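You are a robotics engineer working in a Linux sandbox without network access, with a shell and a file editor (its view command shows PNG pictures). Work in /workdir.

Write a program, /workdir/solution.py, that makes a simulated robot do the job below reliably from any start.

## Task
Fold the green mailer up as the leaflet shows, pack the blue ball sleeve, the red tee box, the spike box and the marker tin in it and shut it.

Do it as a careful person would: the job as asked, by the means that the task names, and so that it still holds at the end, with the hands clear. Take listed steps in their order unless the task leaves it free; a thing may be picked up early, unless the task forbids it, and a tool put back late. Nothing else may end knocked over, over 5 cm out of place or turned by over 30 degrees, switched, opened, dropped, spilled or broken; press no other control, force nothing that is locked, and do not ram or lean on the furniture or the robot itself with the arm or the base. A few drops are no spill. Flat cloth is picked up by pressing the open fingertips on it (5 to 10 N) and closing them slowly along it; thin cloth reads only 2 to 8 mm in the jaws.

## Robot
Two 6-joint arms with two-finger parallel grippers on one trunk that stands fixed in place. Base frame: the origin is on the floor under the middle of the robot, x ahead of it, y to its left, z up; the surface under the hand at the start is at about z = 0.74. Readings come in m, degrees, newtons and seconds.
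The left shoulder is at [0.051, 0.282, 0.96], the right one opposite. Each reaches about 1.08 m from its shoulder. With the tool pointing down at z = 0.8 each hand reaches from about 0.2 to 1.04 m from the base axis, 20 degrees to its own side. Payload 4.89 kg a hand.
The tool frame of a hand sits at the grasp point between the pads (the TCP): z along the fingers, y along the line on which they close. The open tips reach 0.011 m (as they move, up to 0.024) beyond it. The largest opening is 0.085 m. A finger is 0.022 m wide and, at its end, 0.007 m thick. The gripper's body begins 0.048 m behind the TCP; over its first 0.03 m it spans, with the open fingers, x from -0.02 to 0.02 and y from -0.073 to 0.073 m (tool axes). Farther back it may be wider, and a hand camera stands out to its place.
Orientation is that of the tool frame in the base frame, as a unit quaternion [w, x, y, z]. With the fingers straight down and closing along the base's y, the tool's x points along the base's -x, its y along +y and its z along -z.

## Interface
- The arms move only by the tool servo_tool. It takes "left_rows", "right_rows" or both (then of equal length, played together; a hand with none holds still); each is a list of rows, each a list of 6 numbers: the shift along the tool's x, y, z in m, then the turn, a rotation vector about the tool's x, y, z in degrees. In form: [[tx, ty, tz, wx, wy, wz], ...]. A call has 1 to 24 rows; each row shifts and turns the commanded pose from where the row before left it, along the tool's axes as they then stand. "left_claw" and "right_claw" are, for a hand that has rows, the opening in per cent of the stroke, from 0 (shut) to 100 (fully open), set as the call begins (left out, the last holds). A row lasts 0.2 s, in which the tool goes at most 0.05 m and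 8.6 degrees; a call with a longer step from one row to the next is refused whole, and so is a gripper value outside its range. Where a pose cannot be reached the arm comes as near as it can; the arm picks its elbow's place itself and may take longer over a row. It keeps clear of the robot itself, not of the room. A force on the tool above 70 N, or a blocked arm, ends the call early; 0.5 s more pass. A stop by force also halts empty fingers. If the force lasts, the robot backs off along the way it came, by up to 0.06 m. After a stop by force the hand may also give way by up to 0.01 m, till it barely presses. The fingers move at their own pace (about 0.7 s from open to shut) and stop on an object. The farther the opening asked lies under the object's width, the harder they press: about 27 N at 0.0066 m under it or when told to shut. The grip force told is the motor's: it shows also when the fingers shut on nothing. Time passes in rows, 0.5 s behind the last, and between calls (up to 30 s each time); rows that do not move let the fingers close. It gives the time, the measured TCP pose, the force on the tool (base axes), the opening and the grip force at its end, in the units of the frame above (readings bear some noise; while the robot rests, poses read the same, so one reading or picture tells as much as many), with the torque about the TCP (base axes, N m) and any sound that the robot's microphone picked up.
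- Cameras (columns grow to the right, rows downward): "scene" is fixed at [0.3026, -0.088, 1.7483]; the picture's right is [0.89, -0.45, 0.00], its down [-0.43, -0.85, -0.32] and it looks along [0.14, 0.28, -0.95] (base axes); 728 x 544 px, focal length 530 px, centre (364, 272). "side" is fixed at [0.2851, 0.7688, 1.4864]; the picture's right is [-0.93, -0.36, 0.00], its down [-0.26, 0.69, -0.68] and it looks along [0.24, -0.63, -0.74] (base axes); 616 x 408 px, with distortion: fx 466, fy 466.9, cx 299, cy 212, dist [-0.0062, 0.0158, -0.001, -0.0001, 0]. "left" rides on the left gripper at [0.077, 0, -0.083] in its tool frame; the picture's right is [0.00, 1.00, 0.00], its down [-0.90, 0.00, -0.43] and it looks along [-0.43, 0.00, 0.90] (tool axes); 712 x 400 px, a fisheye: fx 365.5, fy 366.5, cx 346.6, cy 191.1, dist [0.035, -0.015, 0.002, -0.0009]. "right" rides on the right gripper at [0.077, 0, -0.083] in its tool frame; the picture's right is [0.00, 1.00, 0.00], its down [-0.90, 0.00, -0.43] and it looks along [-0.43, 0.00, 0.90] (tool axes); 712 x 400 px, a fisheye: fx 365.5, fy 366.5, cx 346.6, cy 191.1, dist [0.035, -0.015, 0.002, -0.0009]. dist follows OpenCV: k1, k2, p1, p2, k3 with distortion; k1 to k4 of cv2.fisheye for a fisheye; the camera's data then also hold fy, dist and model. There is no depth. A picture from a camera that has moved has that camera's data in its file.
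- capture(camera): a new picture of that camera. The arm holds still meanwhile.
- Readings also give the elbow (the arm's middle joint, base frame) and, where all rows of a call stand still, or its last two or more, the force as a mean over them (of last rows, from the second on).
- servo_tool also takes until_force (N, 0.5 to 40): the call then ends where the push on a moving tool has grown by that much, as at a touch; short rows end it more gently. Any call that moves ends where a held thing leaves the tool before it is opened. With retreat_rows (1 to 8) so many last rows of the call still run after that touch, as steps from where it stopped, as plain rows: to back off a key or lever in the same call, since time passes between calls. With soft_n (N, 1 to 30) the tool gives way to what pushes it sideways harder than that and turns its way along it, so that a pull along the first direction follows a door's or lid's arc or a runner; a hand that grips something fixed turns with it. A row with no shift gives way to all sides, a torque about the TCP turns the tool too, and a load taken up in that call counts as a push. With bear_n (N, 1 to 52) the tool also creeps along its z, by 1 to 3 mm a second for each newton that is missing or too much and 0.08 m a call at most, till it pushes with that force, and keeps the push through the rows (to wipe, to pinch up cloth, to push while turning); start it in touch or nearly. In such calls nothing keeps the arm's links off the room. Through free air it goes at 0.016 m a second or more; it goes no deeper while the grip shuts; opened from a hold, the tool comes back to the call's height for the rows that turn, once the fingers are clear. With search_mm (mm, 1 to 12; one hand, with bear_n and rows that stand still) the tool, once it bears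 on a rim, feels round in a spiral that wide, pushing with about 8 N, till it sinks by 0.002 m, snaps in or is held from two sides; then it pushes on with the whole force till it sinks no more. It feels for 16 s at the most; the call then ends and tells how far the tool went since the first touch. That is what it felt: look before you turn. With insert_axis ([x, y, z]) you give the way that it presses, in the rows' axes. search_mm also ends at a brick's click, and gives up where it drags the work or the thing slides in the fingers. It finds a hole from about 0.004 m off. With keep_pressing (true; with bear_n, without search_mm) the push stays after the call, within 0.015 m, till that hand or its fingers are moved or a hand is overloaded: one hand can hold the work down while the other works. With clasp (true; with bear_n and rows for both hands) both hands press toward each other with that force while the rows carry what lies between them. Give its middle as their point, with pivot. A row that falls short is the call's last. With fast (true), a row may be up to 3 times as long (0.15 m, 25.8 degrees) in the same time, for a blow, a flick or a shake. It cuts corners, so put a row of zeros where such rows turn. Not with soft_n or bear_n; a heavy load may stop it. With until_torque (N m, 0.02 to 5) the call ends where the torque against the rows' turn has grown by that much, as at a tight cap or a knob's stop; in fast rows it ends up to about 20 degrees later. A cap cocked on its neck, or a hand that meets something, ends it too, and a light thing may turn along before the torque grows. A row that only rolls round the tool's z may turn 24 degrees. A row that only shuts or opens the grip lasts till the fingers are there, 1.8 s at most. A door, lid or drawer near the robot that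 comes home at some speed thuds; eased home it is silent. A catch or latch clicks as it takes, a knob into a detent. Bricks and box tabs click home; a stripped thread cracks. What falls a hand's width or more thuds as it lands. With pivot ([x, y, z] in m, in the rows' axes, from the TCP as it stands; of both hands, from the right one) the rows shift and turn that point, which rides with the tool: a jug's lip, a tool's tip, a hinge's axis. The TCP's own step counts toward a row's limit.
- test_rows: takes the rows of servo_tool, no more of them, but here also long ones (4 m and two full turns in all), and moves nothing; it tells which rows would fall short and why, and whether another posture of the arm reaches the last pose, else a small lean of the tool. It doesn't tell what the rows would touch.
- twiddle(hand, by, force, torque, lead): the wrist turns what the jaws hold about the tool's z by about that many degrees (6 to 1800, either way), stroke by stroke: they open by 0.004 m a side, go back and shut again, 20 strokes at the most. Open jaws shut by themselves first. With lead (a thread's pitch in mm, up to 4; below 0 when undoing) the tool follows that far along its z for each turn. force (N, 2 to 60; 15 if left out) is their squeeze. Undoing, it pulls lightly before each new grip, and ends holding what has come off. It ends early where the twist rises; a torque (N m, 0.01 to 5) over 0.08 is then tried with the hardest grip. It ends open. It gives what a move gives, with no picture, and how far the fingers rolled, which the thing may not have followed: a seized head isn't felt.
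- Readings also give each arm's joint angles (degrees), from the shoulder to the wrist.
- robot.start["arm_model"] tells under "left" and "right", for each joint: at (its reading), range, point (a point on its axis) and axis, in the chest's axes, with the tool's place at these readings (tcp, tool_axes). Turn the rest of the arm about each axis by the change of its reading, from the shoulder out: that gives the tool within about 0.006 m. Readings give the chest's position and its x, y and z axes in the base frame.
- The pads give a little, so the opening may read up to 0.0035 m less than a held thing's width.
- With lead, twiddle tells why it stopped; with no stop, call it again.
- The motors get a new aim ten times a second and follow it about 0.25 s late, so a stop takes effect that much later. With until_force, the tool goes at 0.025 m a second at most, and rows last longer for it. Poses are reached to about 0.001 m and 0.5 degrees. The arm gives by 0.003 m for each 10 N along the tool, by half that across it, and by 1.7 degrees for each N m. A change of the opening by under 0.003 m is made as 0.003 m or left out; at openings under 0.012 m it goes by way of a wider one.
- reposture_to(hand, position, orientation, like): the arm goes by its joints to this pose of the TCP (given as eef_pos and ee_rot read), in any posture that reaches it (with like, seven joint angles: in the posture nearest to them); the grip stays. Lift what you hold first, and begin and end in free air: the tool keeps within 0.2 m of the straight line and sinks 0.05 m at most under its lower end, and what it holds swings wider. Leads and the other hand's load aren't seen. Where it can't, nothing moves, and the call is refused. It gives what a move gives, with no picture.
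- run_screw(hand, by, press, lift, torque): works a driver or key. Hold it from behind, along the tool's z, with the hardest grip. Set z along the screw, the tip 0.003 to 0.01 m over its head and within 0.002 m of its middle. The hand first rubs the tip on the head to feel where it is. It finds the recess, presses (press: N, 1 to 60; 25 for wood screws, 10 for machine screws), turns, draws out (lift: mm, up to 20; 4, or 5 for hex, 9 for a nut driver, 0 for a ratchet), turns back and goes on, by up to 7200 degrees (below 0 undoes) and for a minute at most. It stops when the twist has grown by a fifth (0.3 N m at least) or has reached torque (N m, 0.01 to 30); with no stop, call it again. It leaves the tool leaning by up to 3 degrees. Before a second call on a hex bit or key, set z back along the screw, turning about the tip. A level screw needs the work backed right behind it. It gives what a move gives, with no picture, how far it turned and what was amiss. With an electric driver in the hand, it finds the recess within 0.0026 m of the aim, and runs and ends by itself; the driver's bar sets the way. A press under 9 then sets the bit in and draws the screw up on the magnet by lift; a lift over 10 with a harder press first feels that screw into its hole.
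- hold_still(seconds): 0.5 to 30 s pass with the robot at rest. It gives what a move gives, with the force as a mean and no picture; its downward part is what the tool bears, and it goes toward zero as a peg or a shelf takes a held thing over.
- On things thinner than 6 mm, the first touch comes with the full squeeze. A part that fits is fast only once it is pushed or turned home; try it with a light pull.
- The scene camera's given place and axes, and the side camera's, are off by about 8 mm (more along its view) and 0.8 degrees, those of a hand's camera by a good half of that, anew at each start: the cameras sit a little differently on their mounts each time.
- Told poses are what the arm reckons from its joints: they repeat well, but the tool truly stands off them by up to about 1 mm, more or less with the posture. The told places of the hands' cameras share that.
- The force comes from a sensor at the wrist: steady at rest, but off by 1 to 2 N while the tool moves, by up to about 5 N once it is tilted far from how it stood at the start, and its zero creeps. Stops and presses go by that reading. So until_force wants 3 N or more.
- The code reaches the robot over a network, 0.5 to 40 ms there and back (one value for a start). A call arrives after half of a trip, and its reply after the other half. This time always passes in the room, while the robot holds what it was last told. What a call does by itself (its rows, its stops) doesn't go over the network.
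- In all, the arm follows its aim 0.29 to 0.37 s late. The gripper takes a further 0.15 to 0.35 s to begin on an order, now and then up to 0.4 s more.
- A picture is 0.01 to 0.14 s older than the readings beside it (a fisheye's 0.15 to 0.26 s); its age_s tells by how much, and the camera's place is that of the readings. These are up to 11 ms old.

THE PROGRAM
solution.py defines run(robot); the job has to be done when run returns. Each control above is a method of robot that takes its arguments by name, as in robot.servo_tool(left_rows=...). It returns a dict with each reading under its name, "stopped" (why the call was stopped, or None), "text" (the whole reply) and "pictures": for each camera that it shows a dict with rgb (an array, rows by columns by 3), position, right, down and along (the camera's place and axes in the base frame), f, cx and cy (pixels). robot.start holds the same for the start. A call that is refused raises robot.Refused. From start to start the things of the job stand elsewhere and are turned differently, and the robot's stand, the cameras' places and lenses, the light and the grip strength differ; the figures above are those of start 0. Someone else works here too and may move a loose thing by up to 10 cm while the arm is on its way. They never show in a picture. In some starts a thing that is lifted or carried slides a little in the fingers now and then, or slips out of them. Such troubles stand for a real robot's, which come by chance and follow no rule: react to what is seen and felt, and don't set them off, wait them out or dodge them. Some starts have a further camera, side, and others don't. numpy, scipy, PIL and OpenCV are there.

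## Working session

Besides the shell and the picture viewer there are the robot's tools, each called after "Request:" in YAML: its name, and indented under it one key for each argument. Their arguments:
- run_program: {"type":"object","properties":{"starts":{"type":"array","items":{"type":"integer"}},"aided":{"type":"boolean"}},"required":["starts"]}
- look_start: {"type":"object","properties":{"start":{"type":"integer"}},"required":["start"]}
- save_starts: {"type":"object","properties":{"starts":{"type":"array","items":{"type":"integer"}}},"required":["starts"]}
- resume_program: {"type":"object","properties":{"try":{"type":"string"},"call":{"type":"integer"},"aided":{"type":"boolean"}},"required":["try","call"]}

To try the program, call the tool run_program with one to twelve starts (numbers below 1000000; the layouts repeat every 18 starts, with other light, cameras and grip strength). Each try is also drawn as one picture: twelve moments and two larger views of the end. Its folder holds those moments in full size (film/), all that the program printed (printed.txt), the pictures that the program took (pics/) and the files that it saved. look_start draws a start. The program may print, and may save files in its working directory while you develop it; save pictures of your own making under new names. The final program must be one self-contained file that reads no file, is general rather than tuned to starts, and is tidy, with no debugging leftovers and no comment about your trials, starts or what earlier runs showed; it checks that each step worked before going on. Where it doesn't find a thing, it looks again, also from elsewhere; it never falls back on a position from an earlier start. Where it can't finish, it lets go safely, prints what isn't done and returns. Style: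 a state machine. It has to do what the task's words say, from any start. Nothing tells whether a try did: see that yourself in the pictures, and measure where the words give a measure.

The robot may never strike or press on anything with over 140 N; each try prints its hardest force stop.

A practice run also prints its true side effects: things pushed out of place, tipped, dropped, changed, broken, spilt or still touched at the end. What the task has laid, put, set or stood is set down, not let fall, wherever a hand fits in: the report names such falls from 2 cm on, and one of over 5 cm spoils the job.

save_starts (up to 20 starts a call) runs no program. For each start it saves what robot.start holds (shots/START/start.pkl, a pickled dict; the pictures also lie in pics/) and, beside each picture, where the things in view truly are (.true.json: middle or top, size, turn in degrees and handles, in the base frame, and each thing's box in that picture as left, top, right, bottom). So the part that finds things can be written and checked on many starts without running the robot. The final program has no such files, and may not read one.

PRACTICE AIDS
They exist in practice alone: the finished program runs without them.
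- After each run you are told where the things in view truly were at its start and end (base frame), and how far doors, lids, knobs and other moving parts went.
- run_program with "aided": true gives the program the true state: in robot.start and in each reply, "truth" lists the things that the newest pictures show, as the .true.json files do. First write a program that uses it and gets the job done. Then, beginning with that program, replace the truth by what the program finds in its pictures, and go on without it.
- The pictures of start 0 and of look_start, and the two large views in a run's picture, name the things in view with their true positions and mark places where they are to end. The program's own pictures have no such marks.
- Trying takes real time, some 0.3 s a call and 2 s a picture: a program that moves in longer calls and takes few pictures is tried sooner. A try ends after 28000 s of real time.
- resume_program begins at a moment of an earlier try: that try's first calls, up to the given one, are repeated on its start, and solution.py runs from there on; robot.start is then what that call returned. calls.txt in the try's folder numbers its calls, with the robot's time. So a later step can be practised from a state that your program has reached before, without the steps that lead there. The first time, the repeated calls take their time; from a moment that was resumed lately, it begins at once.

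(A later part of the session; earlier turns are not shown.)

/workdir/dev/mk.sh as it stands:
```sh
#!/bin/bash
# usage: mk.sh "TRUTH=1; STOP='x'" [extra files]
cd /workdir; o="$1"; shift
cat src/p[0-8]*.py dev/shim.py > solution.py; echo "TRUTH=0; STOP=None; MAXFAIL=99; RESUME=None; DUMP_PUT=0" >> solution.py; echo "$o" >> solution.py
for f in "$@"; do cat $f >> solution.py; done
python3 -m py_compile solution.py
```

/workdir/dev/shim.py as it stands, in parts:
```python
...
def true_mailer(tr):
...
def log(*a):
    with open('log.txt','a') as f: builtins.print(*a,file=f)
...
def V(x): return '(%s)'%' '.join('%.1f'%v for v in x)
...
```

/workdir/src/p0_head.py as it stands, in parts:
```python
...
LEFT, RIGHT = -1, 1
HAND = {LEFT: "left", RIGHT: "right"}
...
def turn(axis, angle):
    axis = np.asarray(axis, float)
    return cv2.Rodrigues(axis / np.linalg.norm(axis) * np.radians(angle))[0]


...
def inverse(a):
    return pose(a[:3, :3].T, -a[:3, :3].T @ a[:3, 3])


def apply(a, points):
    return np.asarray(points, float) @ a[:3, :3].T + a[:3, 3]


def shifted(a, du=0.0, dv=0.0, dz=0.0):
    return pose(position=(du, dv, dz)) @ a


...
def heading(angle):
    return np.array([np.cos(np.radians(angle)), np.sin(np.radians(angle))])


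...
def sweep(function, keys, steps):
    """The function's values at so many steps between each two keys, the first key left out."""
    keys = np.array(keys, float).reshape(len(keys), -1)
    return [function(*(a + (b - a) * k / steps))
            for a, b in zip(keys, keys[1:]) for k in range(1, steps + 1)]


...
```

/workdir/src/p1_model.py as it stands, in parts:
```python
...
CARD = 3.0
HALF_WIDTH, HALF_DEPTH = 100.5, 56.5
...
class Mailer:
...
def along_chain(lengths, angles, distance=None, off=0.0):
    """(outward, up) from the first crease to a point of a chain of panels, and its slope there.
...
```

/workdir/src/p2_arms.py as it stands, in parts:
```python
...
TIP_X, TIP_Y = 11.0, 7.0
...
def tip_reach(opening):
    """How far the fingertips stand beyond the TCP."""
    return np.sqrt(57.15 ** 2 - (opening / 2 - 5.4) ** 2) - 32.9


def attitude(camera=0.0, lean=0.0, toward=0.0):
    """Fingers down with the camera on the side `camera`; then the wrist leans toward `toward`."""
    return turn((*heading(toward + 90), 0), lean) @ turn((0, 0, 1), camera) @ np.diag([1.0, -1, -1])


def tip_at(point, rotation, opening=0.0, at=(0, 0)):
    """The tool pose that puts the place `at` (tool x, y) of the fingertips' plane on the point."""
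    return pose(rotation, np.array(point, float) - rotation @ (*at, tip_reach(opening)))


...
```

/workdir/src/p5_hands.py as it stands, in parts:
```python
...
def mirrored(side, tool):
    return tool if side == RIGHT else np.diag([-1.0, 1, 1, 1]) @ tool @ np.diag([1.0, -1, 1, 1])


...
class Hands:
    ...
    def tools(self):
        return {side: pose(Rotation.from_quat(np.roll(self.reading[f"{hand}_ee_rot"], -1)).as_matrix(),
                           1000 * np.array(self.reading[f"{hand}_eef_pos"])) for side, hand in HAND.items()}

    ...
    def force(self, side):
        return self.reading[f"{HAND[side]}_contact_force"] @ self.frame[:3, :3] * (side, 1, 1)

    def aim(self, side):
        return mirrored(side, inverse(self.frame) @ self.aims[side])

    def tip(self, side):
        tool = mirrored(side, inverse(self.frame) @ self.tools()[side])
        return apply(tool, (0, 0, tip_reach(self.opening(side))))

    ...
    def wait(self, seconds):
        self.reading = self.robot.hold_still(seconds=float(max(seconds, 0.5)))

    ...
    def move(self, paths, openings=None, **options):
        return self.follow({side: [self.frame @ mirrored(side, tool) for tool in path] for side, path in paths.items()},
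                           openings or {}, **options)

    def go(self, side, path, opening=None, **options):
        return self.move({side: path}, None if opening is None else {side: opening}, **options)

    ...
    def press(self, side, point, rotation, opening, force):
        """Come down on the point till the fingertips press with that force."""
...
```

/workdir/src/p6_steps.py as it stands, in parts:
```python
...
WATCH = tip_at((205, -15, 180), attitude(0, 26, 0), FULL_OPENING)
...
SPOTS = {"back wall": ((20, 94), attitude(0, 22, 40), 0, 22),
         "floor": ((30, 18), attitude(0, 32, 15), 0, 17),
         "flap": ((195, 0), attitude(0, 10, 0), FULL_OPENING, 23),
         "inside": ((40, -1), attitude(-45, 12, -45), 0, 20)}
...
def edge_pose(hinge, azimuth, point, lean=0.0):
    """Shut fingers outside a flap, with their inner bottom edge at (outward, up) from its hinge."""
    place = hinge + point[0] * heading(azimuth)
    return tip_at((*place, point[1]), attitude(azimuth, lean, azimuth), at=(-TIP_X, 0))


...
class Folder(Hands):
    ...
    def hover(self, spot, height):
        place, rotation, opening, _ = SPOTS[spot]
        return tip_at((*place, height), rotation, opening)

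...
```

```bash
cd /workdir; cat src/p2*.py src/p3*.py src/p4*.py
```

```text
# ------------------------------------------------------------------ the arms' shape

UPPER_ARM, FOREARM, WRIST_OFFSET, WRIST_DROP, WRIST_TO_TCP = 425.0, 392.2, 134.0, 100.0, 242.1
TIP_X, TIP_Y = 11.0, 7.0


def arm_shape(side, tools):
    """For tool poses in the base frame: spheres (centres, radii) that cover the arm, and its spare reach."""
    x, z, tcp = tools[..., :3, 0], tools[..., :3, 2], tools[..., :3, 3]
    shoulder = np.array([60.0, -420.0 * side, 960.0])
    wrist = tcp - WRIST_TO_TCP * z
    radius = np.linalg.norm((wrist - shoulder)[..., :2], axis=-1)
    pan = np.arctan2(wrist[..., 1] - shoulder[1], wrist[..., 0] - shoulder[0])
    pan = pan - side * np.arcsin(np.minimum(1, WRIST_OFFSET / radius))
    ahead = np.stack([np.cos(pan), np.sin(pan), 0 * pan], -1)
    across = np.cross((0, 0, 1), ahead)
    link = np.cross(z, across)
    link /= np.linalg.norm(link, axis=-1, keepdims=True)
    knuckle, inward = wrist - WRIST_DROP * link, side * across
    out, up = ((knuckle - shoulder) * ahead).sum(-1), knuckle[..., 2] - shoulder[2]
    span = np.hypot(out, up)
    bend = np.arccos(np.clip((span ** 2 - UPPER_ARM ** 2 - FOREARM ** 2) / (2 * UPPER_ARM * FOREARM), -1, 1))
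    lift = np.arctan2(out, up) - np.arctan2(FOREARM * np.sin(bend), UPPER_ARM + FOREARM * np.cos(bend))
    elbow = shoulder + UPPER_ARM * (np.sin(lift)[..., None] * ahead + np.cos(lift)[..., None] * (0, 0, 1))
    links = [(tcp - 105 * z, wrist - 25 * z, 5, 43), (wrist, knuckle - 15 * link, 3, 44),
             (knuckle, knuckle - 150 * inward, 4, 48), (knuckle - 127 * inward, elbow, 8, 48),
             (elbow - 20 * inward, elbow + 160 * inward, 4, 65), (elbow + 138 * inward, shoulder + 138 * inward, 8, 60),
             (tcp - 90 * z + 77 * x, tcp - 90 * z + 77 * x, 1, 30)]
    centres = [a + (b - a) * share for a, b, count, _ in links for share in np.linspace(0, 1, count)]
    radii = [size for _, _, count, size in links for _ in range(count)]
    roll = np.degrees(np.arctan2((tools[..., :3, 1] * link).sum(-1), -(x * link).sum(-1)))
    spare = np.minimum(np.minimum(radius - 255, 812 - span), 3 * (172 - abs(roll)))
    return np.stack(centres, -2), np.array(radii, float), spare


# Spheres (x, y, z, radius) in the tool's frame that cover a gripper at any opening.
GRIPPER = np.array([(0, y, z, 26) for y in (-50, -25, 0, 25, 50) for z in (-70, -40)]
                   + [(0, y, 0, 18) for y in (-36, -12, 12, 36)], float)
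# Fewer spheres that also cover the shut fingertips, the camera and the wrist.
HAND_SPHERES = np.array([(0, 0, 14, 13), (0, 30, -30, 24), (0, -30, -30, 24), (0, 45, -60, 28), (0, -45, -60, 28),
                         (77, 0, -90, 30), (0, 0, -110, 45), (0, 0, -170, 45), (0, 0, -240, 55)], float)


def tip_reach(opening):
    """How far the fingertips stand beyond the TCP."""
    return np.sqrt(57.15 ** 2 - (opening / 2 - 5.4) ** 2) - 32.9


def attitude(camera=0.0, lean=0.0, toward=0.0):
    """Fingers down with the camera on the side `camera`; then the wrist leans toward `toward`."""
    return turn((*heading(toward + 90), 0), lean) @ turn((0, 0, 1), camera) @ np.diag([1.0, -1, -1])


def tip_at(point, rotation, opening=0.0, at=(0, 0)):
    """The tool pose that puts the place `at` (tool x, y) of the fingertips' plane on the point."""
    return pose(rotation, np.array(point, float) - rotation @ (*at, tip_reach(opening)))


def tip_support(rotation, normal, opening=0.0):
    """How far the middle of the fingertips stands off a plane that their corner touches."""
    return abs(rotation[:, 0] @ normal) * TIP_X + abs(rotation[:, 1] @ normal) * (opening / 2 + TIP_Y)


# ------------------------------------------------------------------ pictures

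class View:
    """One picture, with its camera's model and the parts of it that the robot hides."""

    def __init__(self, camera, picture, tools, mounts):
        self.camera, self.lens, self.mounts = camera, picture, mounts
        self.told = pose(np.array([picture[axis] for axis in ("right", "down", "along")]).T,
                         1000 * np.array(picture["position"]))
        self.shape = picture["rgb"].shape[:2]
        self.rgb = self.balanced(picture["rgb"].astype(np.float32))
        red, green, blue = cv2.split(self.rgb)
        self.green = np.maximum(0, np.minimum(green - 0.6 * red - 0.4 * blue, green - red))
        self.hidden = self.robot_mask(tools)
        self.votes = (np.clip(self.green / 8, 0, 1.5) - 1) * (self.hidden == 0)

    @staticmethod
    def balanced(rgb):
        """The picture scaled so that the pale table is grey at 200."""
        pixels = rgb[::4, ::4].reshape(-1, 3)
        pale = pixels[pixels.min(1) > 0.72 * pixels.max(1)]
        pale = pale[pale.sum(1) >= 0.75 * np.percentile(pale.sum(1), 95)] if len(pale) > 200 else pixels
        return rgb * (200 / np.maximum(np.median(pale, 0), 30)).astype(np.float32)

    @property
    def frame(self):
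        fix = self.mounts.get(self.camera, np.zeros(6))
        return self.told @ pose(cv2.Rodrigues(np.radians(fix[3:]))[0], fix[:3])

    def project(self, points):
        x, y, z = np.moveaxis(apply(inverse(self.frame), points), -1, 0)
        model, k = self.lens.get("model"), self.lens.get("dist")
        if model == "fisheye":
            radius = np.hypot(x, y) + 1e-9
            angle = np.minimum(np.arctan2(radius, z), 1.6)
            scale = angle * np.polyval([*k[::-1], 1], angle ** 2) / radius
            a, b = x * scale, y * scale
        else:
            a, b = (np.clip(c / np.maximum(z, 1), -2, 2) for c in (x, y))
            if k is not None:
                square = a * a + b * b
                gain = np.polyval([k[4], k[1], k[0], 1], np.minimum(square, 1.5))
                a, b = (a * gain + 2 * k[2] * a * b + k[3] * (square + 2 * a * a),
                        b * gain + 2 * k[3] * a * b + k[2] * (square + 2 * b * b))
        return np.stack([self.lens["cx"] + self.lens["f"] * a,
                         self.lens["cy"] + self.lens.get("fy", self.lens["f"]) * b], -1)

    def robot_mask(self, tools):
        mask = np.zeros(self.shape, np.uint8)
        for side, tool in tools.items():
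            if self.camera == HAND[side]:
                dark = cv2.morphologyEx((self.rgb.max(2) < 62).astype(np.uint8), cv2.MORPH_OPEN, np.ones((5, 5)))
                mask |= cv2.dilate(dark & (self.green < 9), np.ones((15, 15)))
                continue
            centres, radii, _ = arm_shape(side, tool)
            centres, radii = np.vstack([centres, apply(tool, GRIPPER[:, :3])]), np.r_[radii * 1.2, GRIPPER[:, 3]]
            local = apply(inverse(self.frame), centres)
            for pixel, place, radius in zip(self.project(centres), local, radii):
                if place[2] > radius:
                    size = self.lens["f"] * radius * np.linalg.norm(place) / place[2] ** 2
                    size = size * (place[2] / np.linalg.norm(place)) ** 1.5 if self.camera in HAND.values() else size
                    cv2.circle(mask, (int(pixel[0]), int(pixel[1])), int(size) + 2, 1, -1)
        return mask

    def read(self, image, pixels, outside=0.0, order=1):
        return map_coordinates(image, [pixels[..., 1], pixels[..., 0]], order=order, cval=outside)

    def sees(self, pixels):
        return self.read(self.hidden, pixels, outside=1, order=0) == 0

    def silhouette(self, outlines):
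        mask = np.zeros(self.shape, np.uint8)
        for points in outlines:
            cv2.fillPoly(mask, [np.round(self.project(points) * 16).astype(np.int32)], 1, shift=4)
        return mask

    def normals(self, points, tangents, outward):
        """The pixels of points on an edge, and the edge's outward normals in the picture."""
        pixels = self.project(points)
        along = self.project(points + tangents) - pixels
        normals = along[:, ::-1] * (1, -1) / (np.linalg.norm(along, axis=1, keepdims=True) + 1e-9)
        spread = ((self.project(points + outward) - pixels) * normals).sum(1)
        return pixels, normals * np.sign(spread)[:, None], abs(spread)

    def find_edges(self, image, pixels, normals, reach, least):
        """How far along each normal the image drops to nearly nothing; NaN where it does not."""
        offsets = np.arange(-reach - 4, reach + 4.25, 0.5)
        profile = self.read(image, pixels[:, None] + offsets[:, None] * normals[:, None])
        smooth = cv2.blur(profile, (5, 1))
        inside, outside = smooth[:, 2:-14], smooth[:, 14:-2]
        drop = (inside - outside) * (outside < 0.45 * inside)
        best = (drop * (1 - 0.3 * abs(offsets[8:-8]) / reach)).argmax(1)
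        rows = np.arange(len(pixels))
        high, low = inside[rows, best], outside[rows, best]
        window = profile[rows[:, None], best[:, None] + np.arange(2, 15)]
        share = np.clip((window - low[:, None]) / np.maximum(high - low, 1e-3)[:, None], 0.15, 0.85)
        found = offsets[best + 2] - 0.25 + 0.5 * ((share - 0.15) / 0.7).sum(1)
        return np.where(drop[rows, best] > least, found, np.nan)


def solve(residuals, count, priors, scale):
    """One robust Gauss-Newton step for `count` unknowns: (step, its standard errors)."""
    error = residuals(np.zeros(count))
    jacobian = np.stack([(residuals(0.05 * unit) - error) / 0.05 for unit in np.eye(count)], 1)
    value, weight = priors
    step = np.zeros(count)
    for _ in range(6):
        trust = 1 / (1 + ((error + jacobian @ step) / scale) ** 2) ** 2 / PIXEL_NOISE ** 2
        normal = jacobian.T @ (trust[:, None] * jacobian) + np.diag(weight)
        step = -np.linalg.solve(normal, jacobian.T @ (trust * error) + weight * value)
    return step, np.sqrt(np.diag(np.linalg.inv(normal)))


PIXEL_NOISE = 1.5


# ------------------------------------------------------------------ finding the mailer

def facing_outlines(frames, eye):
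    """For each panel, the outline of its face toward the eye, in the panel's own coordinates."""
    return {name: EDGES[name][0] + (0, 0, CARD / 2 * np.sign(apply(inverse(frame), eye)[2]))
            for name, frame in frames.items()}


def match_outline(view, mailer, reach):
    """Pair the mailer's expected outline with green edges: (panels, points, pixels, normals, number sought)."""
    frames = mailer.frames()
    faces = facing_outlines(frames, view.frame[:3, 3])
    placed = {name: apply(frames[name], face) for name, face in faces.items()}
    mask = view.silhouette(placed.values())
    directions = [np.vstack([EDGES[name][k] @ frames[name][:3, :3].T for name in faces]) for k in (1, 2)]
    points = np.vstack(list(placed.values()))
    pixels, normals, spread = view.normals(points, *directions)
    keep = spread > 0.2 * view.lens["f"] / np.linalg.norm(points - view.frame[:3, 3], axis=1)
    for offset in (-4, 2, 5):
        probe = pixels + offset * normals
        keep &= view.sees(probe) & ((view.read(mask, probe, order=0) > 0) == (offset < 0))
    sought = np.flatnonzero(keep)
    offsets = view.find_edges(view.green, pixels[sought], normals[sought], reach, 9) if len(sought) else np.zeros(0)
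    found, offsets = sought[np.isfinite(offsets)], offsets[np.isfinite(offsets)]
    panels = np.repeat(np.arange(len(faces)), [len(face) for face in faces.values()])
    return (panels[found], np.vstack(list(faces.values()))[found],
            pixels[found] + offsets[:, None] * normals[found], normals[found], len(sought))


def fit_mailer(views, mailer, doubts=None, cameras=(), reaches=(14, 8, 4, 3)):
    """Fit the mailer's place, the folds in `doubts` (name: how far it may be off) and these cameras' mounts.

    Gives the mailer, the share of its expected outline that was seen, and the standard errors.
    """
    folds = doubts or {}
    names = ["x", "y", "yaw", *folds]
    mounts = views[0].mounts
    sigmas = np.r_[100, 100, 30, list(folds.values()), np.tile([6, 6, 8, 0.8, 0.8, 0.8], len(cameras))]
    total = np.r_[np.zeros(len(names)), *[mounts.get(camera, np.zeros(6)) for camera in cameras]]

    def moved(step):
        for index, camera in enumerate(cameras):
            mounts[camera] = (total + step)[len(names) + 6 * index:][:6]
        return mailer.changed(names, total + step)

    def residuals(step):
        frames = np.array(list(moved(step).frames().values()))
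        errors = []
        for view, (panels, points, pixels, normals, _) in zip(views, matches):
            placed = np.einsum("nij,nj->ni", frames[panels, :3, :3], points) + frames[panels, :3, 3]
            errors.append(((view.project(placed) - pixels) * normals).sum(1))
        return np.concatenate(errors)

    for reach in reaches:
        matches = [match_outline(view, moved(0), reach) for view in views]
        step, errors = solve(residuals, len(total), (total, 1 / sigmas ** 2), reach / 2)
        total = total + step
    seen = (abs(residuals(0)) < 2).sum() / max(60, sum(match[4] for match in matches))
    return moved(0), seen, dict(zip(names, errors))


def agreement(views, mailer):
    """The green pixels inside the mailer's expected silhouettes, less the others there."""
    outlines = [apply(frame, EDGES[name][0][::2]) for name, frame in mailer.frames().items()]
    return sum(view.votes[view.silhouette(outlines) > 0].sum() for view in views)


def scan_folds(views, mailer, names):
    """Try each of these folds through its whole range, and change it where the views clearly ask for that."""
    for name in 2 * list(names):
        trials = [mailer.changed([name], [angle - mailer.folds.get(name, 0)]) for angle in range(-50, 171, 10)]
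        gains = np.array([agreement(views, trial) for trial in trials]) - agreement(views, mailer)
        if gains.max() > 150:
            mailer = trials[gains.argmax()]
    return mailer


CELL = 4.0
GRID = np.stack(np.meshgrid(np.arange(40, 1300, CELL), np.arange(-760, 960, CELL), TABLE_Z, indexing="ij"), -1)[:, :, 0]


def cells(points):
    """(column, row) in the table's map."""
    return (np.asarray(points)[..., 1::-1] - GRID[0, 0, 1::-1]) / CELL


def search_mailer(view, mailer, turns):
    """The place where the mailer's shadow, cast from the camera and turned by any of `turns`, is greenest."""
    pixels, eye = view.project(GRID), view.frame[:3, 3]
    score = (np.clip(view.read(view.green, pixels) / 12, 0, 2) - 1) * view.sees(pixels)
    best = (-np.inf, mailer)
    for angle in turns:
        turned = mailer.changed(["yaw"], [angle])
        shadow = np.zeros((181, 181), np.uint8)
        for name, frame in turned.frames().items():
            points = apply(frame, [(u, v, 0) for u, v in PANELS[name][3]])
            points = eye + (points - eye) * (TABLE_Z - eye[2]) / (points[:, 2:] - eye[2])
            cv2.fillPoly(shadow, [np.round(cells(points) - cells([turned.x, turned.y]) + 90).astype(np.int32)], 1)
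        template = 2 * shadow.astype(np.float32) - cv2.dilate(shadow, np.ones((9, 9)))
        response = cv2.filter2D(score.astype(np.float32), -1, template, borderType=cv2.BORDER_CONSTANT)
        if response.max() > best[0]:
            x, y, _ = GRID[np.unravel_index(response.argmax(), response.shape)]
            best = (response.max(), Mailer(x, y, wrapped(turned.yaw), turned.folds))
    return best[1]


# ------------------------------------------------------------------ finding the prizes

@dataclass(frozen=True)
class Thing:
    name: str
    length: float
    width: float
    height: float
    colour: str
    x: float = 0.0
    y: float = 0.0
    yaw: float = 0.0
    base: float = 0.0

    @property
    def is_round(self):
        return self.length == self.width

    def corners(self, level):
        """The outline at that height over the thing's foot, in the base frame."""
        if self.is_round:
            outline = [self.width / 2 * heading(angle) for angle in range(0, 360, 12)]
        else:
            outline = rectangle(-self.length / 2, self.length / 2, -self.width / 2, self.width / 2)
        return apply(on_table(self.x, self.y, self.yaw), [(u, v, self.base + level) for u, v in outline])

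    def resting_on(self, board):
        u, v, _ = apply(inverse(on_table(board.x, board.y, board.yaw)), (self.x, self.y, 0))
        return replace(self, base=board.height if abs(u) < board.length / 2 and abs(v) < board.width / 2 else 0.0)


SLEEVE = Thing("ball sleeve", 135, 46, 46, "blue")
TEES = Thing("tee box", 82, 40, 22, "red")
SPIKES = Thing("spike box", 56, 40, 26, "yellow")
TIN = Thing("marker tin", 48, 48, 20, "white")
BOARD = Thing("board", 220, 160, 9, "tan")


def likeness(rgb, colour):
    """From 0 to 1: how much each pixel has that colour, in light or in shade."""
    red, green, blue = cv2.split(rgb + 12)
    measure = {"blue": lambda: np.minimum(1 - red / blue - 0.25, 1 - green / blue - 0.1),
               "red": lambda: 1 - np.maximum(green, blue) / red - 0.32,
               "yellow": lambda: np.minimum(1 - blue / green - 0.36, green / red - 0.55),
               "tan": lambda: np.minimum(1 - blue / red - 0.14, 1.04 - green / red),
               "white": lambda: np.minimum(0.6 * (rgb.min(2) / (rgb.max(2) + 1) - 0.76), (green - 70) / 300)}[colour]()
    return np.clip(measure / 0.08, 0, 1)


def edge_field(image, faint):
    """Each pixel's edge direction as (cos, sin) of the doubled angle, fading out for faint edges."""
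    image = cv2.GaussianBlur(image, (0, 0), 0.9)
    across, down = (np.atleast_3d(cv2.Sobel(image, cv2.CV_32F, *order)) / 8 for order in ((1, 0), (0, 1)))
    power = (across ** 2 + down ** 2).sum(2) + faint ** 2
    return (across ** 2 - down ** 2).sum(2) / power, 2 * (across * down).sum(2) / power


def plan_view(view, grid):
    """The picture as it falls on a level grid of points, and which of them the camera sees."""
    pixels = view.project(grid).astype(np.float32)
    return cv2.remap(view.rgb, pixels, None, cv2.INTER_LINEAR, borderMode=cv2.BORDER_REPLICATE), view.sees(pixels)


def match_thing(views, thing, span, cell, turns):
    """The likeliest place within `span` of the thing's present one, and how well the best view shows it there."""
    half = round((np.hypot(thing.length, thing.width) / 2 + thing.height) / cell)
    offsets = cell * np.arange(-round(span / cell) - half, round(span / cell) + half + 1)
    top = TABLE_Z + thing.base + thing.height
    grid = np.stack(np.meshgrid(thing.x + offsets, thing.y + offsets, top, indexing="ij"), -1)[:, :, 0]

    def drawn(points):
        mask = np.zeros((2 * half + 1, 2 * half + 1), np.uint8)
        corners = (points[:, 1::-1] - (thing.y, thing.x)) / cell + half
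        cv2.fillConvexPoly(mask, cv2.convexHull(np.round(corners * 16).astype(np.int32)), 255, cv2.LINE_AA, 4)
        return mask.astype(np.float32) / 255

    layers = []
    for view in views:
        rgb, sees = plan_view(view, grid)
        layers.append([(layer * sees).astype(np.float32)
                       for layer in (likeness(rgb, thing.colour) - 0.4, *edge_field(rgb, 4 * np.sqrt(cell)))])
    best = (-np.inf, thing, 0)
    for angle in [0] if thing.is_round else turns:
        turned = replace(thing, yaw=wrapped(thing.yaw + angle, 180))
        face, foot = turned.corners(thing.height), turned.corners(0)
        rim = edge_field(drawn(face), 0.2)
        scores = []
        for view, images in zip(views, layers):
            eye = view.frame[:3, 3]
            body = drawn(np.vstack([face, eye + (foot - eye) * (top - eye[2]) / (foot[:, 2:] - eye[2])]))
            ring = cv2.dilate(body, np.ones((2 * round(5 / cell) + 1,) * 2)) - body
            templates = [body / body.sum() - ring / ring.sum(), *(part / np.hypot(*rim).sum() for part in rim)]
            scores.append(sum(cv2.matchTemplate(*pair, cv2.TM_CCORR) for pair in zip(images, templates)))
        total = sum(scores)
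        index = np.unravel_index(total.argmax(), total.shape)
        if total[index] > best[0]:
            x, y, _ = grid[index[0] + half, index[1] + half]
            best = (total[index], replace(turned, x=x, y=y), max(score[index] for score in scores))
    return best


def find_thing(views, thing, span, board=None):
    """The thing where the views show it within `span` of its present place, and how well they show it."""
    _, thing, _ = match_thing(views, thing, span, 3.0, range(0, 180, 10))
    thing = thing.resting_on(board) if board else thing
    return match_thing(views, thing, 12, 1.0, range(-10, 11, 2))[1:]


# ------------------------------------------------------------------ the table and what stands on it

def disc(diameter):
    return cv2.getStructuringElement(cv2.MORPH_ELLIPSE, (2 * round(diameter / CELL / 2) + 1,) * 2)


def charted(outlines):
    """The cells of the table's map under these convex outlines."""
    mask = np.zeros(GRID.shape[:2], np.uint8)
    for points in outlines:
        cv2.fillConvexPoly(mask, cv2.convexHull(np.round(cells(points)).astype(np.int32)), 1)
    return mask


def signed_distance(inside, cell):
    return np.where(inside, distance_transform_edt(inside) - 0.5, 0.5 - distance_transform_edt(~inside)) * cell


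class Table:
    """How far points lie inside the table's edge, and how far from the things on it."""

    VOXEL = 2 * CELL

    def __init__(self, view, mailer, things):
        outlines = [apply(frame, EDGES[name][0]) for name, frame in mailer.frames().items()]
        for thing in things:
            face, foot = thing.corners(thing.height), thing.corners(0)
            outlines.append(np.vstack([face, foot]))
        eye = view.frame[:3, 3]
        known = charted(eye + (points - eye) * (TABLE_Z - eye[2]) / (points[:, 2:] - eye[2]) for points in outlines)
        rgb, sees = plan_view(view, GRID)
        light = rgb.mean(2)
        plain = (rgb.min(2) > 0.8 * rgb.max(2)) & (light > 80)
        plain &= cv2.morphologyEx(light, cv2.MORPH_BLACKHAT, disc(24)) < 0.09 * light
        bare = cv2.morphologyEx((plain & sees) | cv2.dilate(known, disc(24)), cv2.MORPH_OPEN, disc(48))
        _, labels = cv2.connectedComponents(bare)
        column, row = np.round(cells((mailer.x, mailer.y))).astype(int)
        top = charted([GRID[labels == labels[row, column]]])
        self.inside = signed_distance(top > 0, CELL)

        behind = apply(inverse(mailer.frame), GRID)[..., 1] > 200
        tall = sees & (bare == 0) & (likeness(rgb, "tan") < 0.5) & (behind | (top > 0))
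        tall = cv2.morphologyEx(tall.astype(np.uint8), cv2.MORPH_OPEN, disc(24))
        distance = np.linalg.norm(GRID[..., :2] - (mailer.x, mailer.y), axis=-1)
        heights = tall * (10 + 2 * (distance - distance[tall > 0].min(initial=1e4)))
        for thing in things:
            heights = np.maximum(heights, charted([thing.corners(0)]) * (thing.base + thing.height))
        self.heights = heights
        solid = heights[::2, ::2, None] > np.arange(0, 400, self.VOXEL)
        self.room = signed_distance(~np.pad(solid, ((0, 0), (0, 0), (0, 12))), self.VOXEL)
        self.room[..., 0] = np.minimum(self.room[..., 0], signed_distance(~solid[..., 0], self.VOXEL))

    def support(self, points):
        return map_coordinates(self.inside, np.moveaxis(cells(points)[..., ::-1], -1, 0), order=1, mode="nearest")

    def clearance(self, points):
        index = np.moveaxis((points - GRID[0, 0]) / self.VOXEL, -1, 0)
        return map_coordinates(self.room, index, order=1, mode="nearest")
```

```bash
cd /workdir; awk '/def nick/,/def scoop/' runs/057_start6/solution.py; cat dev/x2.py; cat dev/x3.py; ls start0 start0/pics
```

```text
    def nick(self, side, hinge, azimuth, length, tighter):
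        """Lift a flap that lies flat by pressing a finger against its cut edge, till its crease takes a set."""
        def at(out, up):
            return edge_pose(hinge, azimuth, (out, up), -2)

        def pushing():
            return (self.force(side) - idle)[:2] @ heading(azimuth)

        def lifted(angle):
            radius = length - give - tighter * min(angle / 2.7, 1) - min(angle / 40, 1)
            return at(*((reach + give - length, CARD / 2) + radius * heading(angle) + 1.9 * heading(angle - 90)))

        for _ in range(3):
            self.go(side, [at(length + 10, 30), at(length + 10, 4)], 0)
            idle, reach = self.force(side), length - 2
            self.go(side, [at(length + 7, SKIM), at(reach, SKIM)], step=3)
            for _ in range(5):
                if pushing() > 10.5:
                    break
                reach -= min(3, (13 - pushing()) / 3)
                self.go(side, [at(reach, SKIM)])
            self.require(pushing() > 7, "the finger found no edge")
            give = pushing() / 3.5
            self.go(side, sweep(lifted, [0, 30], 11))
            if pushing() > 3.5:
                break
            self.go(side, [shifted(self.aim(side), *(12 * heading(azimuth)), 10)])
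        self.require(pushing() > 3.5, "the edge slips off the finger")
        out, up = (length + 10) * heading(52) + (0, CARD / 2)
        self.go(side, sweep(lifted, [30, 58], 9) + [at(out, up), at(length + 14, up)])

    def scoop(self, side, u, azimuth, length, keys, roll=0.0):
def HOOK(job):
    s=job
    s.line=lambda *a:None
    def sync(*a):
        t=true_mailer(s.robot.truth); s.mailer=Mailer(t.x,t.y,t.yaw); s.frame=s.mailer.frame
    def T(lean): 
        b,f=s.robot.truth['green mailer back wall']['now'],s.robot.truth['green mailer front wall']['now']
        m=true_mailer(s.robot.truth); e=apply(inverse(m.frame)@s.tools()[LEFT],(-TIP_X,0,tip_reach(0)))
        c,sl=along_chain((113,65),(b,f)); d=np.array([HALF_DEPTH-e[1],e[2]])-c
        return 'ba %.1f fr %.1f rad %.1f perp %.1f'%(b,f,d@heading(sl),d@heading(sl+90))
    sync(); length=178; s.look=sync; rng=np.random.default_rng(int(s.mailer.x))
    s.move({RIGHT:[WATCH],LEFT:[WATCH]},dict.fromkeys(HAND,0))
    s.move({RIGHT:[s.hover("back wall",100)],LEFT:[edge_pose((25,HALF_DEPTH),-90,(length+10,70))]})
    def hold(): s.press(RIGHT,(20,94,CARD),SPOTS['back wall'][1],0,20); s.holds[RIGHT]='back wall'
    hold()
    # name, z, lean0, lean per degree, N, early, stops, degrees a row
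    VAR=[('%s z%.1f'%(n,z),z,l,k,6,2,(17,),2.7) for z in (.9,1.5) for n,l,k in (('par',-2.5,-1.3),('par8',-8,-1.3),('l15',-15,0),('par15',-15,-1.3),('par2x',-4,-2),('base',-2.5,0),('l25',-25,0))]
    for name,z,lean,k,N,early,stops,rate in VAR:
        try:
            s.wait(.5); sync(); hinge=(15,HALF_DEPTH)
            def at(o,u,a=0): return edge_pose(hinge,-90,(o,u),lean+k*a)
            s.go(LEFT,[at(length-8,12),at(length-8,2.3)],0)
            s.go(LEFT,[at(length-8,8),at(length+8,10),at(length+8,4)],0); idle=s.force(LEFT); push=lambda:-(s.force(LEFT)-idle)[1]
            reach=length-.5; s.go(LEFT,[at(length+6,z),at(reach,z)],step=4)
            for _ in range(5):
                if push()>N: break
                reach-=min(2.5,(N+2-push())/3.5); s.go(LEFT,[at(reach,z)])
            give=push()/3.5; log(name,V(s.force(LEFT)-idle),T(lean))
            def lifted(a):
                r=length-give-1*a/40-early*min(a/2.6,1)
                return at(*((reach+give-length,CARD/2)+r*heading(a)+1.9*heading(a-90)),a)
            a0=0
            for a in stops:
                s.go(LEFT,sweep(lifted,[a0,a],int(round((a-a0)/rate)))); a0=a; log('     ',a,V(s.force(LEFT)-idle),T(lean),'OK' if push()>2.5 else 'SLIP')
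            s.go(LEFT,sweep(lifted,[a0,2],3)+[at(length+10,10)] if push()>2.5 else [at(length+10,60),at(length+10,10)])
        except Failed as e:
            log(name,'STOP',str(e)[:20],V(s.tip(LEFT)),V(s.force(LEFT)))
            for _ in range(4):
                try: s.go(LEFT,[shifted(s.aim(LEFT),0,-10,3),shifted(s.aim(LEFT),0,-12,20)]); break
                except Failed: log('  again')
            s.wait(.5); sync(); hold()
    raise Quit
def HOOK(job):
    s=job
    def sync(*a):
        t=true_mailer(s.robot.truth); s.mailer=Mailer(t.x,t.y,t.yaw); s.frame=s.mailer.frame
    sync(); s.look=sync
    s.move({RIGHT:[WATCH],LEFT:[WATCH]},dict.fromkeys(HAND,0))
    if s.mailer.x<440 and s.mailer.y>150: s.cage(-1,Mailer(453,225,-117))
    s.hold(LEFT,'inside'); sync()
    try: s.nick(RIGHT,(175,0),0,INNER)
    except Failed as e: log('FAILED',e)
    s.leave({h:[s.raised(h,120)] for h in HAND}); sync()
    s.hold(RIGHT,'inside'); sync()
    try: s.nick(LEFT,(175,0),0,INNER)
    except Failed as e: log('FAILED',e)
    s.leave({h:[s.raised(h,120)] for h in HAND}); sync()
    s.move({RIGHT:[s.hover("back wall",100)],LEFT:[edge_pose((25,HALF_DEPTH),-90,(188,90))]})
    s.hold(RIGHT,'back wall')
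    try: s.nick(LEFT,(15,HALF_DEPTH),-90,178)
    except Failed as e: log('FAILED',e)
    raise Quit
start0:
pics

start0/pics:
000_left.json
000_left.png
000_right.json
000_right.png
000_scene.json
000_scene.png
000_side.json
000_side.png
```

View /workdir/start0/pics/000_scene.png

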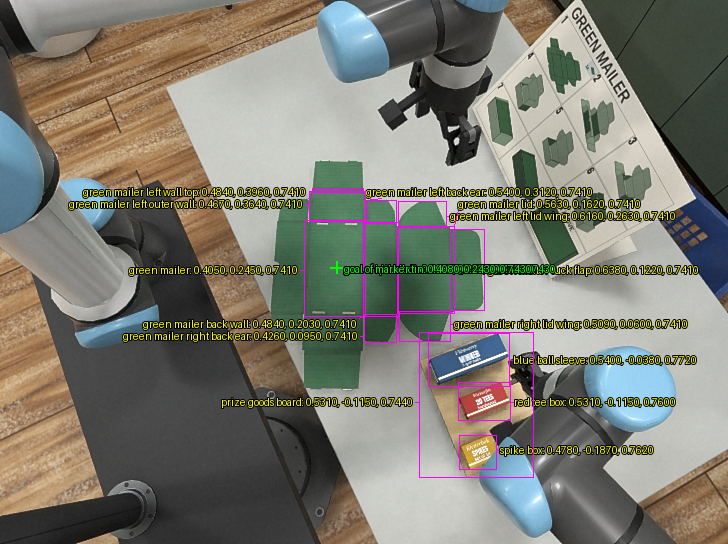

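```bash
cd /workdir; ls runs | tail -45 | tr '\n' ' '; grep -l "insert_axis" dev/*.py; grep -l "bear_n" dev/*.py; for r in 052 053 054 055; do d=$(ls -d runs/${r}_start* | head -1); echo == $d; head -24 $d/log.txt | cut -c1-130; done
```

```text
045_start4 046_start15 046_start28 046_start8 046_start9 047_start1 047_start10 047_start15 047_start16 047_start22 047_start3 047_start4 047_start9 048_start10 048_start15 048_start4 049_start19 049_start3 049_start9 050_start3 050_start5 051_start3 052_start12 052_start5 052_start6 053_start12 053_start3 053_start6 054_start10 054_start13 054_start15 054_start4 054_start6 054_start9 055_start12 055_start6 056_start12 056_start6 057_start13 057_start4 057_start6 057_start9 058_start13 058_start4 058_start6 dev/prim.py
dev/prim.py
== runs/052_start12
u25 z-0.4 lean-3.5 N7 early0 f0 (3.0 -7.6 9.0) (24.7 -133.3 0.6) ba -0.0 fr -0.0 c(0.1 0.6 2.0) y0.0
    a0.4 (1.0 -5.2 -0.4) (24.9 -133.2 1.2) ba 0.2 fr -0.0 c(-0.9 0.7 2.0) y-0.0
    a0.8 (0.9 -5.3 -0.3) (24.9 -133.3 1.9) ba 0.4 fr -0.0 c(-0.8 1.7 2.0) y-0.0
    a1.5 (0.8 -5.3 -0.8) (25.3 -132.9 4.7) ba 1.2 fr 0.2 c(-0.8 1.7 3.0) y-0.0
    a2.5 (0.4 -5.1 -0.8) (24.8 -132.9 6.8) ba 1.8 fr 0.5 c(-0.8 1.7 3.0) y-0.0
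    a4.0 (0.3 -4.2 -1.4) (25.0 -132.5 11.7) ba 3.1 fr 0.9 c(-0.8 1.7 5.0) y-0.0
    a5.5 (0.1 -3.8 -1.0) (25.0 -132.0 16.1) ba 4.4 fr 1.4 c(-0.8 1.7 6.0) y-0.0
    a7.7 (0.3 -6.4 -1.1) (24.9 -131.4 23.0) ba 6.2 fr 2.3 c(-0.8 1.7 8.0) y-0.0
FAILED stopped in row 4 (left hand): the force on the tool passed its limit at 70 N (the readings are from after the stop); the co
u0 z-0.4 lean-3.5 N7 early0 f0 (1.1 -5.1 4.3) (-0.2 -124.9 0.5) ba 0.0 fr -0.0 c(-0.7 0.8 2.0) y0.0
        (-0.1 -0.0 -0.6) (-0.1 -122.3 23.3) ba -0.0 fr 0.9 c(-0.7 1.8 2.0) y-0.2 SLIP
u25 z-0.4 lean-3.5 N7 early2 f0 (0.5 -6.9 2.3) (25.3 -133.2 0.7) ba 0.0 fr 0.5 c(-0.3 1.6 2.0) y-0.2
        (3.3 -9.1 -0.1) (26.3 -130.5 22.4) ba 6.2 fr 2.5 c(-1.2 2.6 8.0) y-0.8 OK
FAILED stopped in row 4 (left hand): the force on the tool passed its limit at 70 N (the readings are from after the stop); the co
u25 z-0.4 lean0.0 N7 early0 f0 (0.8 -7.5 4.6) (25.6 -133.7 -0.2) ba 0.0 fr 0.6 c(-0.4 1.1 2.0) y0.3
        (0.3 -4.6 -1.0) (26.0 -131.9 22.1) ba 6.4 fr 2.2 c(-0.3 2.1 8.0) y0.1 OK
u25 z-0.4 lean-8.0 N7 early0 f0 (1.2 -7.3 3.8) (25.6 -134.8 1.5) ba -0.0 fr 0.9 c(0.1 0.4 2.0) y-0.0
        (1.1 -5.7 -1.3) (26.2 -132.7 23.7) ba 6.5 fr 2.6 c(-0.9 0.5 8.0) y0.1 OK
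FAILED stopped in row 4 (left hand): the force on the tool passed its limit at 70 N (the readings are from after the stop); the co
u25 z0.6 lean-3.5 N7 early2 f0 (0.2 -6.6 0.9) (26.0 -132.9 0.7) ba -0.0 fr 0.3 c(-0.7 1.0 2.0) y-0.1
        (3.5 -9.6 -0.5) (26.6 -130.4 22.2) ba 6.0 fr 2.4 c(-0.5 3.0 7.0) y-0.3 OK
END t80
== runs/053_start12
feel (5.9N z0.3) (1.2 -5.8 0.7) 0.7 (-0.1 -6.0 -0.7) OK
yaw (0.2 -5.3 3.2) 0.7 (0.4 -7.0 -1.0) OK
l-8 (0.4 -6.4 7.7) 1.3 (0.9 -6.6 -0.9) OK
feelyaw (6.6N z0.3) (0.0 -7.1 0.9) 0.9 (1.0 -8.6 -0.1) OK
l0 (-0.5 -6.5 -0.8) -0.1 (1.2 -10.0 -0.9) OK
feel (7.4N z0.5) (0.1 -9.0 0.7) 0.7 (0.7 -12.0 0.2) OK
yaw (-0.1 -5.5 0.1) 0.9 (0.1 -7.8 -0.6) OK
l-8 (-0.5 -8.2 0.9) 1.5 (0.9 -10.4 -0.5) OK
feelyaw (5.8N z0.2) (0.3 -6.5 0.4) 1.2 (0.4 -8.4 -0.2) OK
l0 (1.2 -9.5 2.1) -0.1 (0.8 -12.8 -0.1) OK
feel (6.9N z0.5) (-0.7 -8.1 -0.2) 1.0 (0.1 -11.9 -0.1) OK
yaw (-2.1 -5.8 -0.7) 1.0 (-0.1 -7.2 -1.0) OK
l-8 (-1.1 -9.3 1.3) 1.5 (0.7 -13.3 -0.2) OK
feelyaw (3.9N z0.3) (1.1 -3.4 5.2) 3.5 (-0.0 0.5 -1.1) SLIP
l0 (0.5 -5.8 1.2) 0.0 (1.6 -11.5 0.0) OK
feel (6.0N z0.4) (-1.1 -7.3 0.1) 1.4 (0.3 -11.3 0.0) OK
yaw (-0.2 -7.2 0.9) 0.8 (0.5 -8.1 -0.4) OK
l-8 (0.1 -6.0 0.4) 1.6 (0.9 -10.8 -0.3) OK
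feelyaw (5.9N z0.2) (-0.7 -3.6 5.3) 3.7 (-0.5 -0.3 -0.5) SLIP
l0 (-0.6 -5.1 1.5) 0.0 (0.4 -11.6 -0.1) OK
feel (6.1N z0.5) (-1.1 -6.7 -0.1) 1.6 (0.2 -12.2 0.1) OK
yaw (0.1 -6.5 2.3) 0.8 (0.1 -8.8 0.3) OK
l-8 (1.3 -8.0 1.7) 1.5 (0.9 -12.1 0.2) OK
feelyaw (7.2N z0.2) (1.3 -6.0 -0.2) 1.6 (0.7 0.0 -0.7) SLIP
== runs/054_start10
===== survey #0 t0
#1 t3 views_from L(-449.6 514.8 1069.4) F(-1.2 -0.5 -1.0) w85.1 R(449.5 -445.2 1070.3) F(2.0 0.9 -0.6) w85.1 | 714 184 741 y-117 t
#6 t8 views_from L(204.5 -14.9 180.0) F(-1.2 0.9 -0.4) w85.1 R(204.8 -16.1 180.6) F(-0.6 1.6 -0.5) w85.1 | 11 64 1 y-27 t0
#11 t12 views_from L(140.6 -0.3 189.9) F(-0.2 -0.2 -0.4) w85.1 R(140.5 -0.4 190.4) F(0.3 0.2 -0.3) w85.1 | 11 64 1 y-27 t0
   CHART v3 err (-0.6 -0.9 0.0) 
   mounts {'scene': '(0.6 -1.6 11.3 0.4 0.1 -0.5)', 'left': '(1.2 -0.2 0.6 -0.3 -0.0 -0.1)', 'right': '(0.1 5.8 -0.9 -0.4 0.1 0.1)
===== place the blank #15 t13
#16 t21 cage L(167.2 71.6 80.2) F(0.6 -0.1 -0.4) w0.0 R(166.9 -72.4 80.7) F(0.1 0.5 0.6) w0.0 | 1 1 1 y-0 t0
   LOOK v4 err (-1.1 -0.7 -0.2) seen 0.93
#21 t24 cage L(161.1 65.7 1.3) F(-0.2 0.8 -0.3) w0.0 R(162.1 -66.9 1.4) F(-0.2 -0.2 0.3) w0.0 | 1 1 2 y0 t0
   CARRY to 594 221 -99 far -1
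#22 t27 carry L(160.9 65.6 1.3) F(0.1 0.9 0.2) w0.0 R(161.5 -66.7 1.7) F(0.2 0.2 0.2) w0.0 | -0 2 1 y0 t0
#23 t28 cage L(167.2 71.4 79.5) F(0.3 -0.1 -0.3) w0.0 R(167.1 -72.8 80.9) F(-0.1 0.2 -0.4) w0.0 | -0 2 2 y0 t0
   LOOK v5 err (-1.5 -0.2 -0.3) seen 0.92
===== crease the back #27 t30
#28 t36 crease_back R(20.6 92.9 100.4) F(-0.9 0.6 -0.4) w0.0 L(15.0 -142.6 70.4) F(0.2 0.3 0.5) w0.0 | 1 -0 2 y0 t0
   LOOK v6 err (-1.3 -0.3 -0.0) seen 0.97
#33 t38 hold R(20.1 93.4 100.3) F(-1.1 1.1 -0.8) w0.0 | 1 -0 2 y0 t0
#34 t40 press R(20.0 93.4 12.0) F(-0.5 1.1 -0.8) w0.0 | 1 -0 2 y0 t0
#35 t41 press R(19.9 93.4 5.8) F(0.1 -0.9 7.0) w0.0 | 1 -0 2 y0 t0
#36 t42 press R(19.9 93.4 5.6) F(1.5 -2.3 12.8) w0.0 | 1 -0 2 y0 t0
#37 t43 press R(19.9 93.5 5.5) F(1.9 -2.9 16.6) w0.0 | 1 -0 2 y0 t0
#38 t44 nick L(14.5 -142.3 5.1) F(-0.7 0.4 0.1) w0.0 | 1 1 2 y0 t0 (r18)
#39 t46 nick L(14.5 -133.1 1.6) F(-0.6 -4.9 0.4) w0.0 | 1 1 2 y0 t0 (r17)
== runs/055_start12
fine (1.8 -7.0 1.1) ba -0.0 fr -0.0 rad 1.1 perp -0.5
      4 (1.9 -8.1 -0.7) ba 2.6 fr 1.1 rad 1.9 perp -0.5 OK
      8 (1.1 -6.1 -0.4) ba 6.2 fr 2.5 rad 1.7 perp -0.3 OK
      12 (1.7 -7.1 0.0) ba 9.2 fr 4.1 rad 2.0 perp -0.2 OK
      16 (0.0 -0.1 0.4) ba 0.1 fr -0.3 rad -7.9 perp 46.2 SLIP
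      20 (0.7 -0.7 -0.7) ba 0.1 fr -0.3 rad -11.5 perp 57.5 SLIP
      24 (0.4 0.0 -0.5) ba 0.1 fr -0.3 rad -16.1 perp 68.9 SLIP
c12 (0.8 -6.1 1.7) ba 0.1 fr -0.3 rad 1.5 perp -0.8
      12 (1.5 -8.0 -0.1) ba 9.1 fr 4.3 rad 2.1 perp -0.3 OK
c18 (1.1 -8.6 -0.7) ba 0.1 fr 0.2 rad 2.2 perp -1.6
      18 (3.1 -11.8 1.2) ba 13.8 fr 8.1 rad 3.2 perp -1.8 OK
c24 (1.5 -6.2 0.8) ba -0.0 fr 0.5 rad 2.0 perp -1.9
      24 (2.3 -12.1 2.8) ba 19.2 fr 9.7 rad 4.1 perp -2.5 OK
par (-2.2 -6.2 -0.1) ba 3.0 fr 0.8 rad 1.6 perp -11.7
      24 (2.7 -12.5 4.3) ba 20.5 fr 13.9 rad 5.3 perp -13.1 OK
par2 (-1.1 -10.7 0.8) ba 4.9 fr 1.3 rad 3.1 perp -18.2
      24 (4.2 -10.8 4.4) ba 18.4 fr 25.5 rad 2.3 perp -19.2 OK
N11 (0.2 -11.3 1.5) ba 3.0 fr 10.1 rad -2.2 perp -22.0
      24 (0.6 -2.0 -1.2) ba 21.5 fr 15.9 rad -3.0 perp -14.8 SLIP
slow (1.0 -8.5 0.8) ba 2.4 fr 8.4 rad -0.9 perp -18.2
      24 (1.0 -2.2 -1.6) ba 21.3 fr 15.2 rad -1.4 perp -13.6 SLIP
fast (0.9 -8.1 0.8) ba 2.9 fr 8.5 rad -1.4 perp -20.2
      24 (0.1 -2.2 -1.7) ba 21.1 fr 14.7 rad -1.4 perp -13.0 SLIP
low (0.9 -8.8 4.3) ba 2.9 fr 8.6 rad -1.3 perp -20.3
```

```bash
cd /workdir; cat > dev/x4.py <<'EOF'
def HOOK(job):
    s=job
    s.line=lambda *a:None
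    def sync(*a):
        t=true_mailer(s.robot.truth); s.mailer=Mailer(t.x,t.y,t.yaw); s.frame=s.mailer.frame
    def T(op):
        b,f=s.robot.truth['green mailer back wall']['now'],s.robot.truth['green mailer front wall']['now']
        m=true_mailer(s.robot.truth); o=[]
        for y in (-1,1):
            e=apply(inverse(m.frame)@s.tools()[LEFT],(-TIP_X,y*(op/2+TIP_Y),tip_reach(op)))
            c,sl=along_chain((113,65),(b,f)); d=np.array([HALF_DEPTH-e[1],e[2]])-c; o.append('%.1f/%.1f'%(d@heading(sl),d@heading(sl+90)))
        return 'ba%.1f fr%.1f %s'%(b,f,' '.join(o))
    sync(); length=178; s.look=sync; azimuth=-90; hinge=(15,HALF_DEPTH)
    s.move({RIGHT:[WATCH],LEFT:[WATCH]},dict.fromkeys(HAND,0))
    s.move({RIGHT:[s.hover("back wall",100)],LEFT:[edge_pose((25,HALF_DEPTH),-90,(length+10,70))]})
    def hold(): s.press(RIGHT,(20,94,CARD),SPOTS['back wall'][1],0,22); s.holds[RIGHT]='back wall'
    hold()
    # name, opening, z, N, yaw, roll, lift
    VAR=[('a',30,.8,7,3,11,12),('b',20,.8,7,4,15,12),('c',45,.8,7,2.5,8,12),('d',30,.8,10,3,11,12),('e',30,1.3,7,3,11,12),('f',30,.8,7,1.5,11,12),('g',30,.8,5,3,7,8),('a',30,.8,7,3,11,12)]
    for name,op,z,N,Y,R,lift in VAR:
        try:
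            s.wait(.5); sync(); sp=op/2+TIP_Y
            def at(out,up,yaw=0,roll=0,lean=-2):
                rot=turn((0,0,1),yaw)@turn((*heading(azimuth),0),roll)@attitude(azimuth,lean,azimuth)
                place=hinge+(out+sp*abs(heading(yaw)[1]))*heading(azimuth)
                return tip_at((*place,up+sp*heading(roll)[1]),rot,op,at=(-TIP_X,0))
            def H(): return [apply(mirrored(LEFT,inverse(s.frame)@s.tools()[LEFT]),(-TIP_X,y*sp,tip_reach(op)))[2] for y in (-1,1)]
            s.go(LEFT,[at(length-8,12),at(length-8,2.3)],op)
            s.go(LEFT,[at(length-8,8),at(length+8,10),at(length+8,4)]); idle=s.force(LEFT); push=lambda:-(s.force(LEFT)-idle)[1]
            s.go(LEFT,[at(length+7,2),at(length+4,1.6)],step=3); h0=H(); zc=z-(np.mean(h0)-1.6)
            reach=length-.5; s.go(LEFT,[at(length+3,zc),at(reach,zc)],step=3); h1=H()
            for _ in range(5):
                if push()>N: break
                reach-=min(2.5,(N+2-push())/3.5); s.go(LEFT,[at(reach,zc)])
            give=push()/3.5; log(name,V(h0),V(h1),V(H()),V(s.force(LEFT)-idle),T(op))
            little=np.degrees(lift/length)
            def lifted(a,yaw=0,roll=0,lean=-2):
                r=length-give-1*a/40-1.5*min(a/2.6,1)
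                return at(*((reach+give-length,zc)+r*heading(a)),yaw,roll,lean)
            keys=[(0,0,0),(little,0,0),(little,-Y,0),(little,-Y,-R),(little,0,-R),(little,Y,-R),(11,Y,-R)]
            for pair in (keys[0:2],keys[1:4],keys[3:]):
                s.go(LEFT,sweep(lifted,pair,3)); log('     ',V(s.force(LEFT)-idle),T(op),'OK' if push()>2.5 else 'SLIP')
            s.go(LEFT,[shifted(s.aim(LEFT),0,-14,5),at(length+12,30)])
        except Failed as e:
            log(name,'STOP',str(e)[:60],V(s.tip(LEFT)),V(s.force(LEFT)))
            for _ in range(4):
                try: s.go(LEFT,[shifted(s.aim(LEFT),0,-10,3),shifted(s.aim(LEFT),0,-12,20)]); break
                except Failed: log('  again')
            s.wait(.5); sync(); hold()
    raise Quit
EOF
dev/mk.sh "TRUTH=1" dev/x4.py
```

```text
(no output)
```

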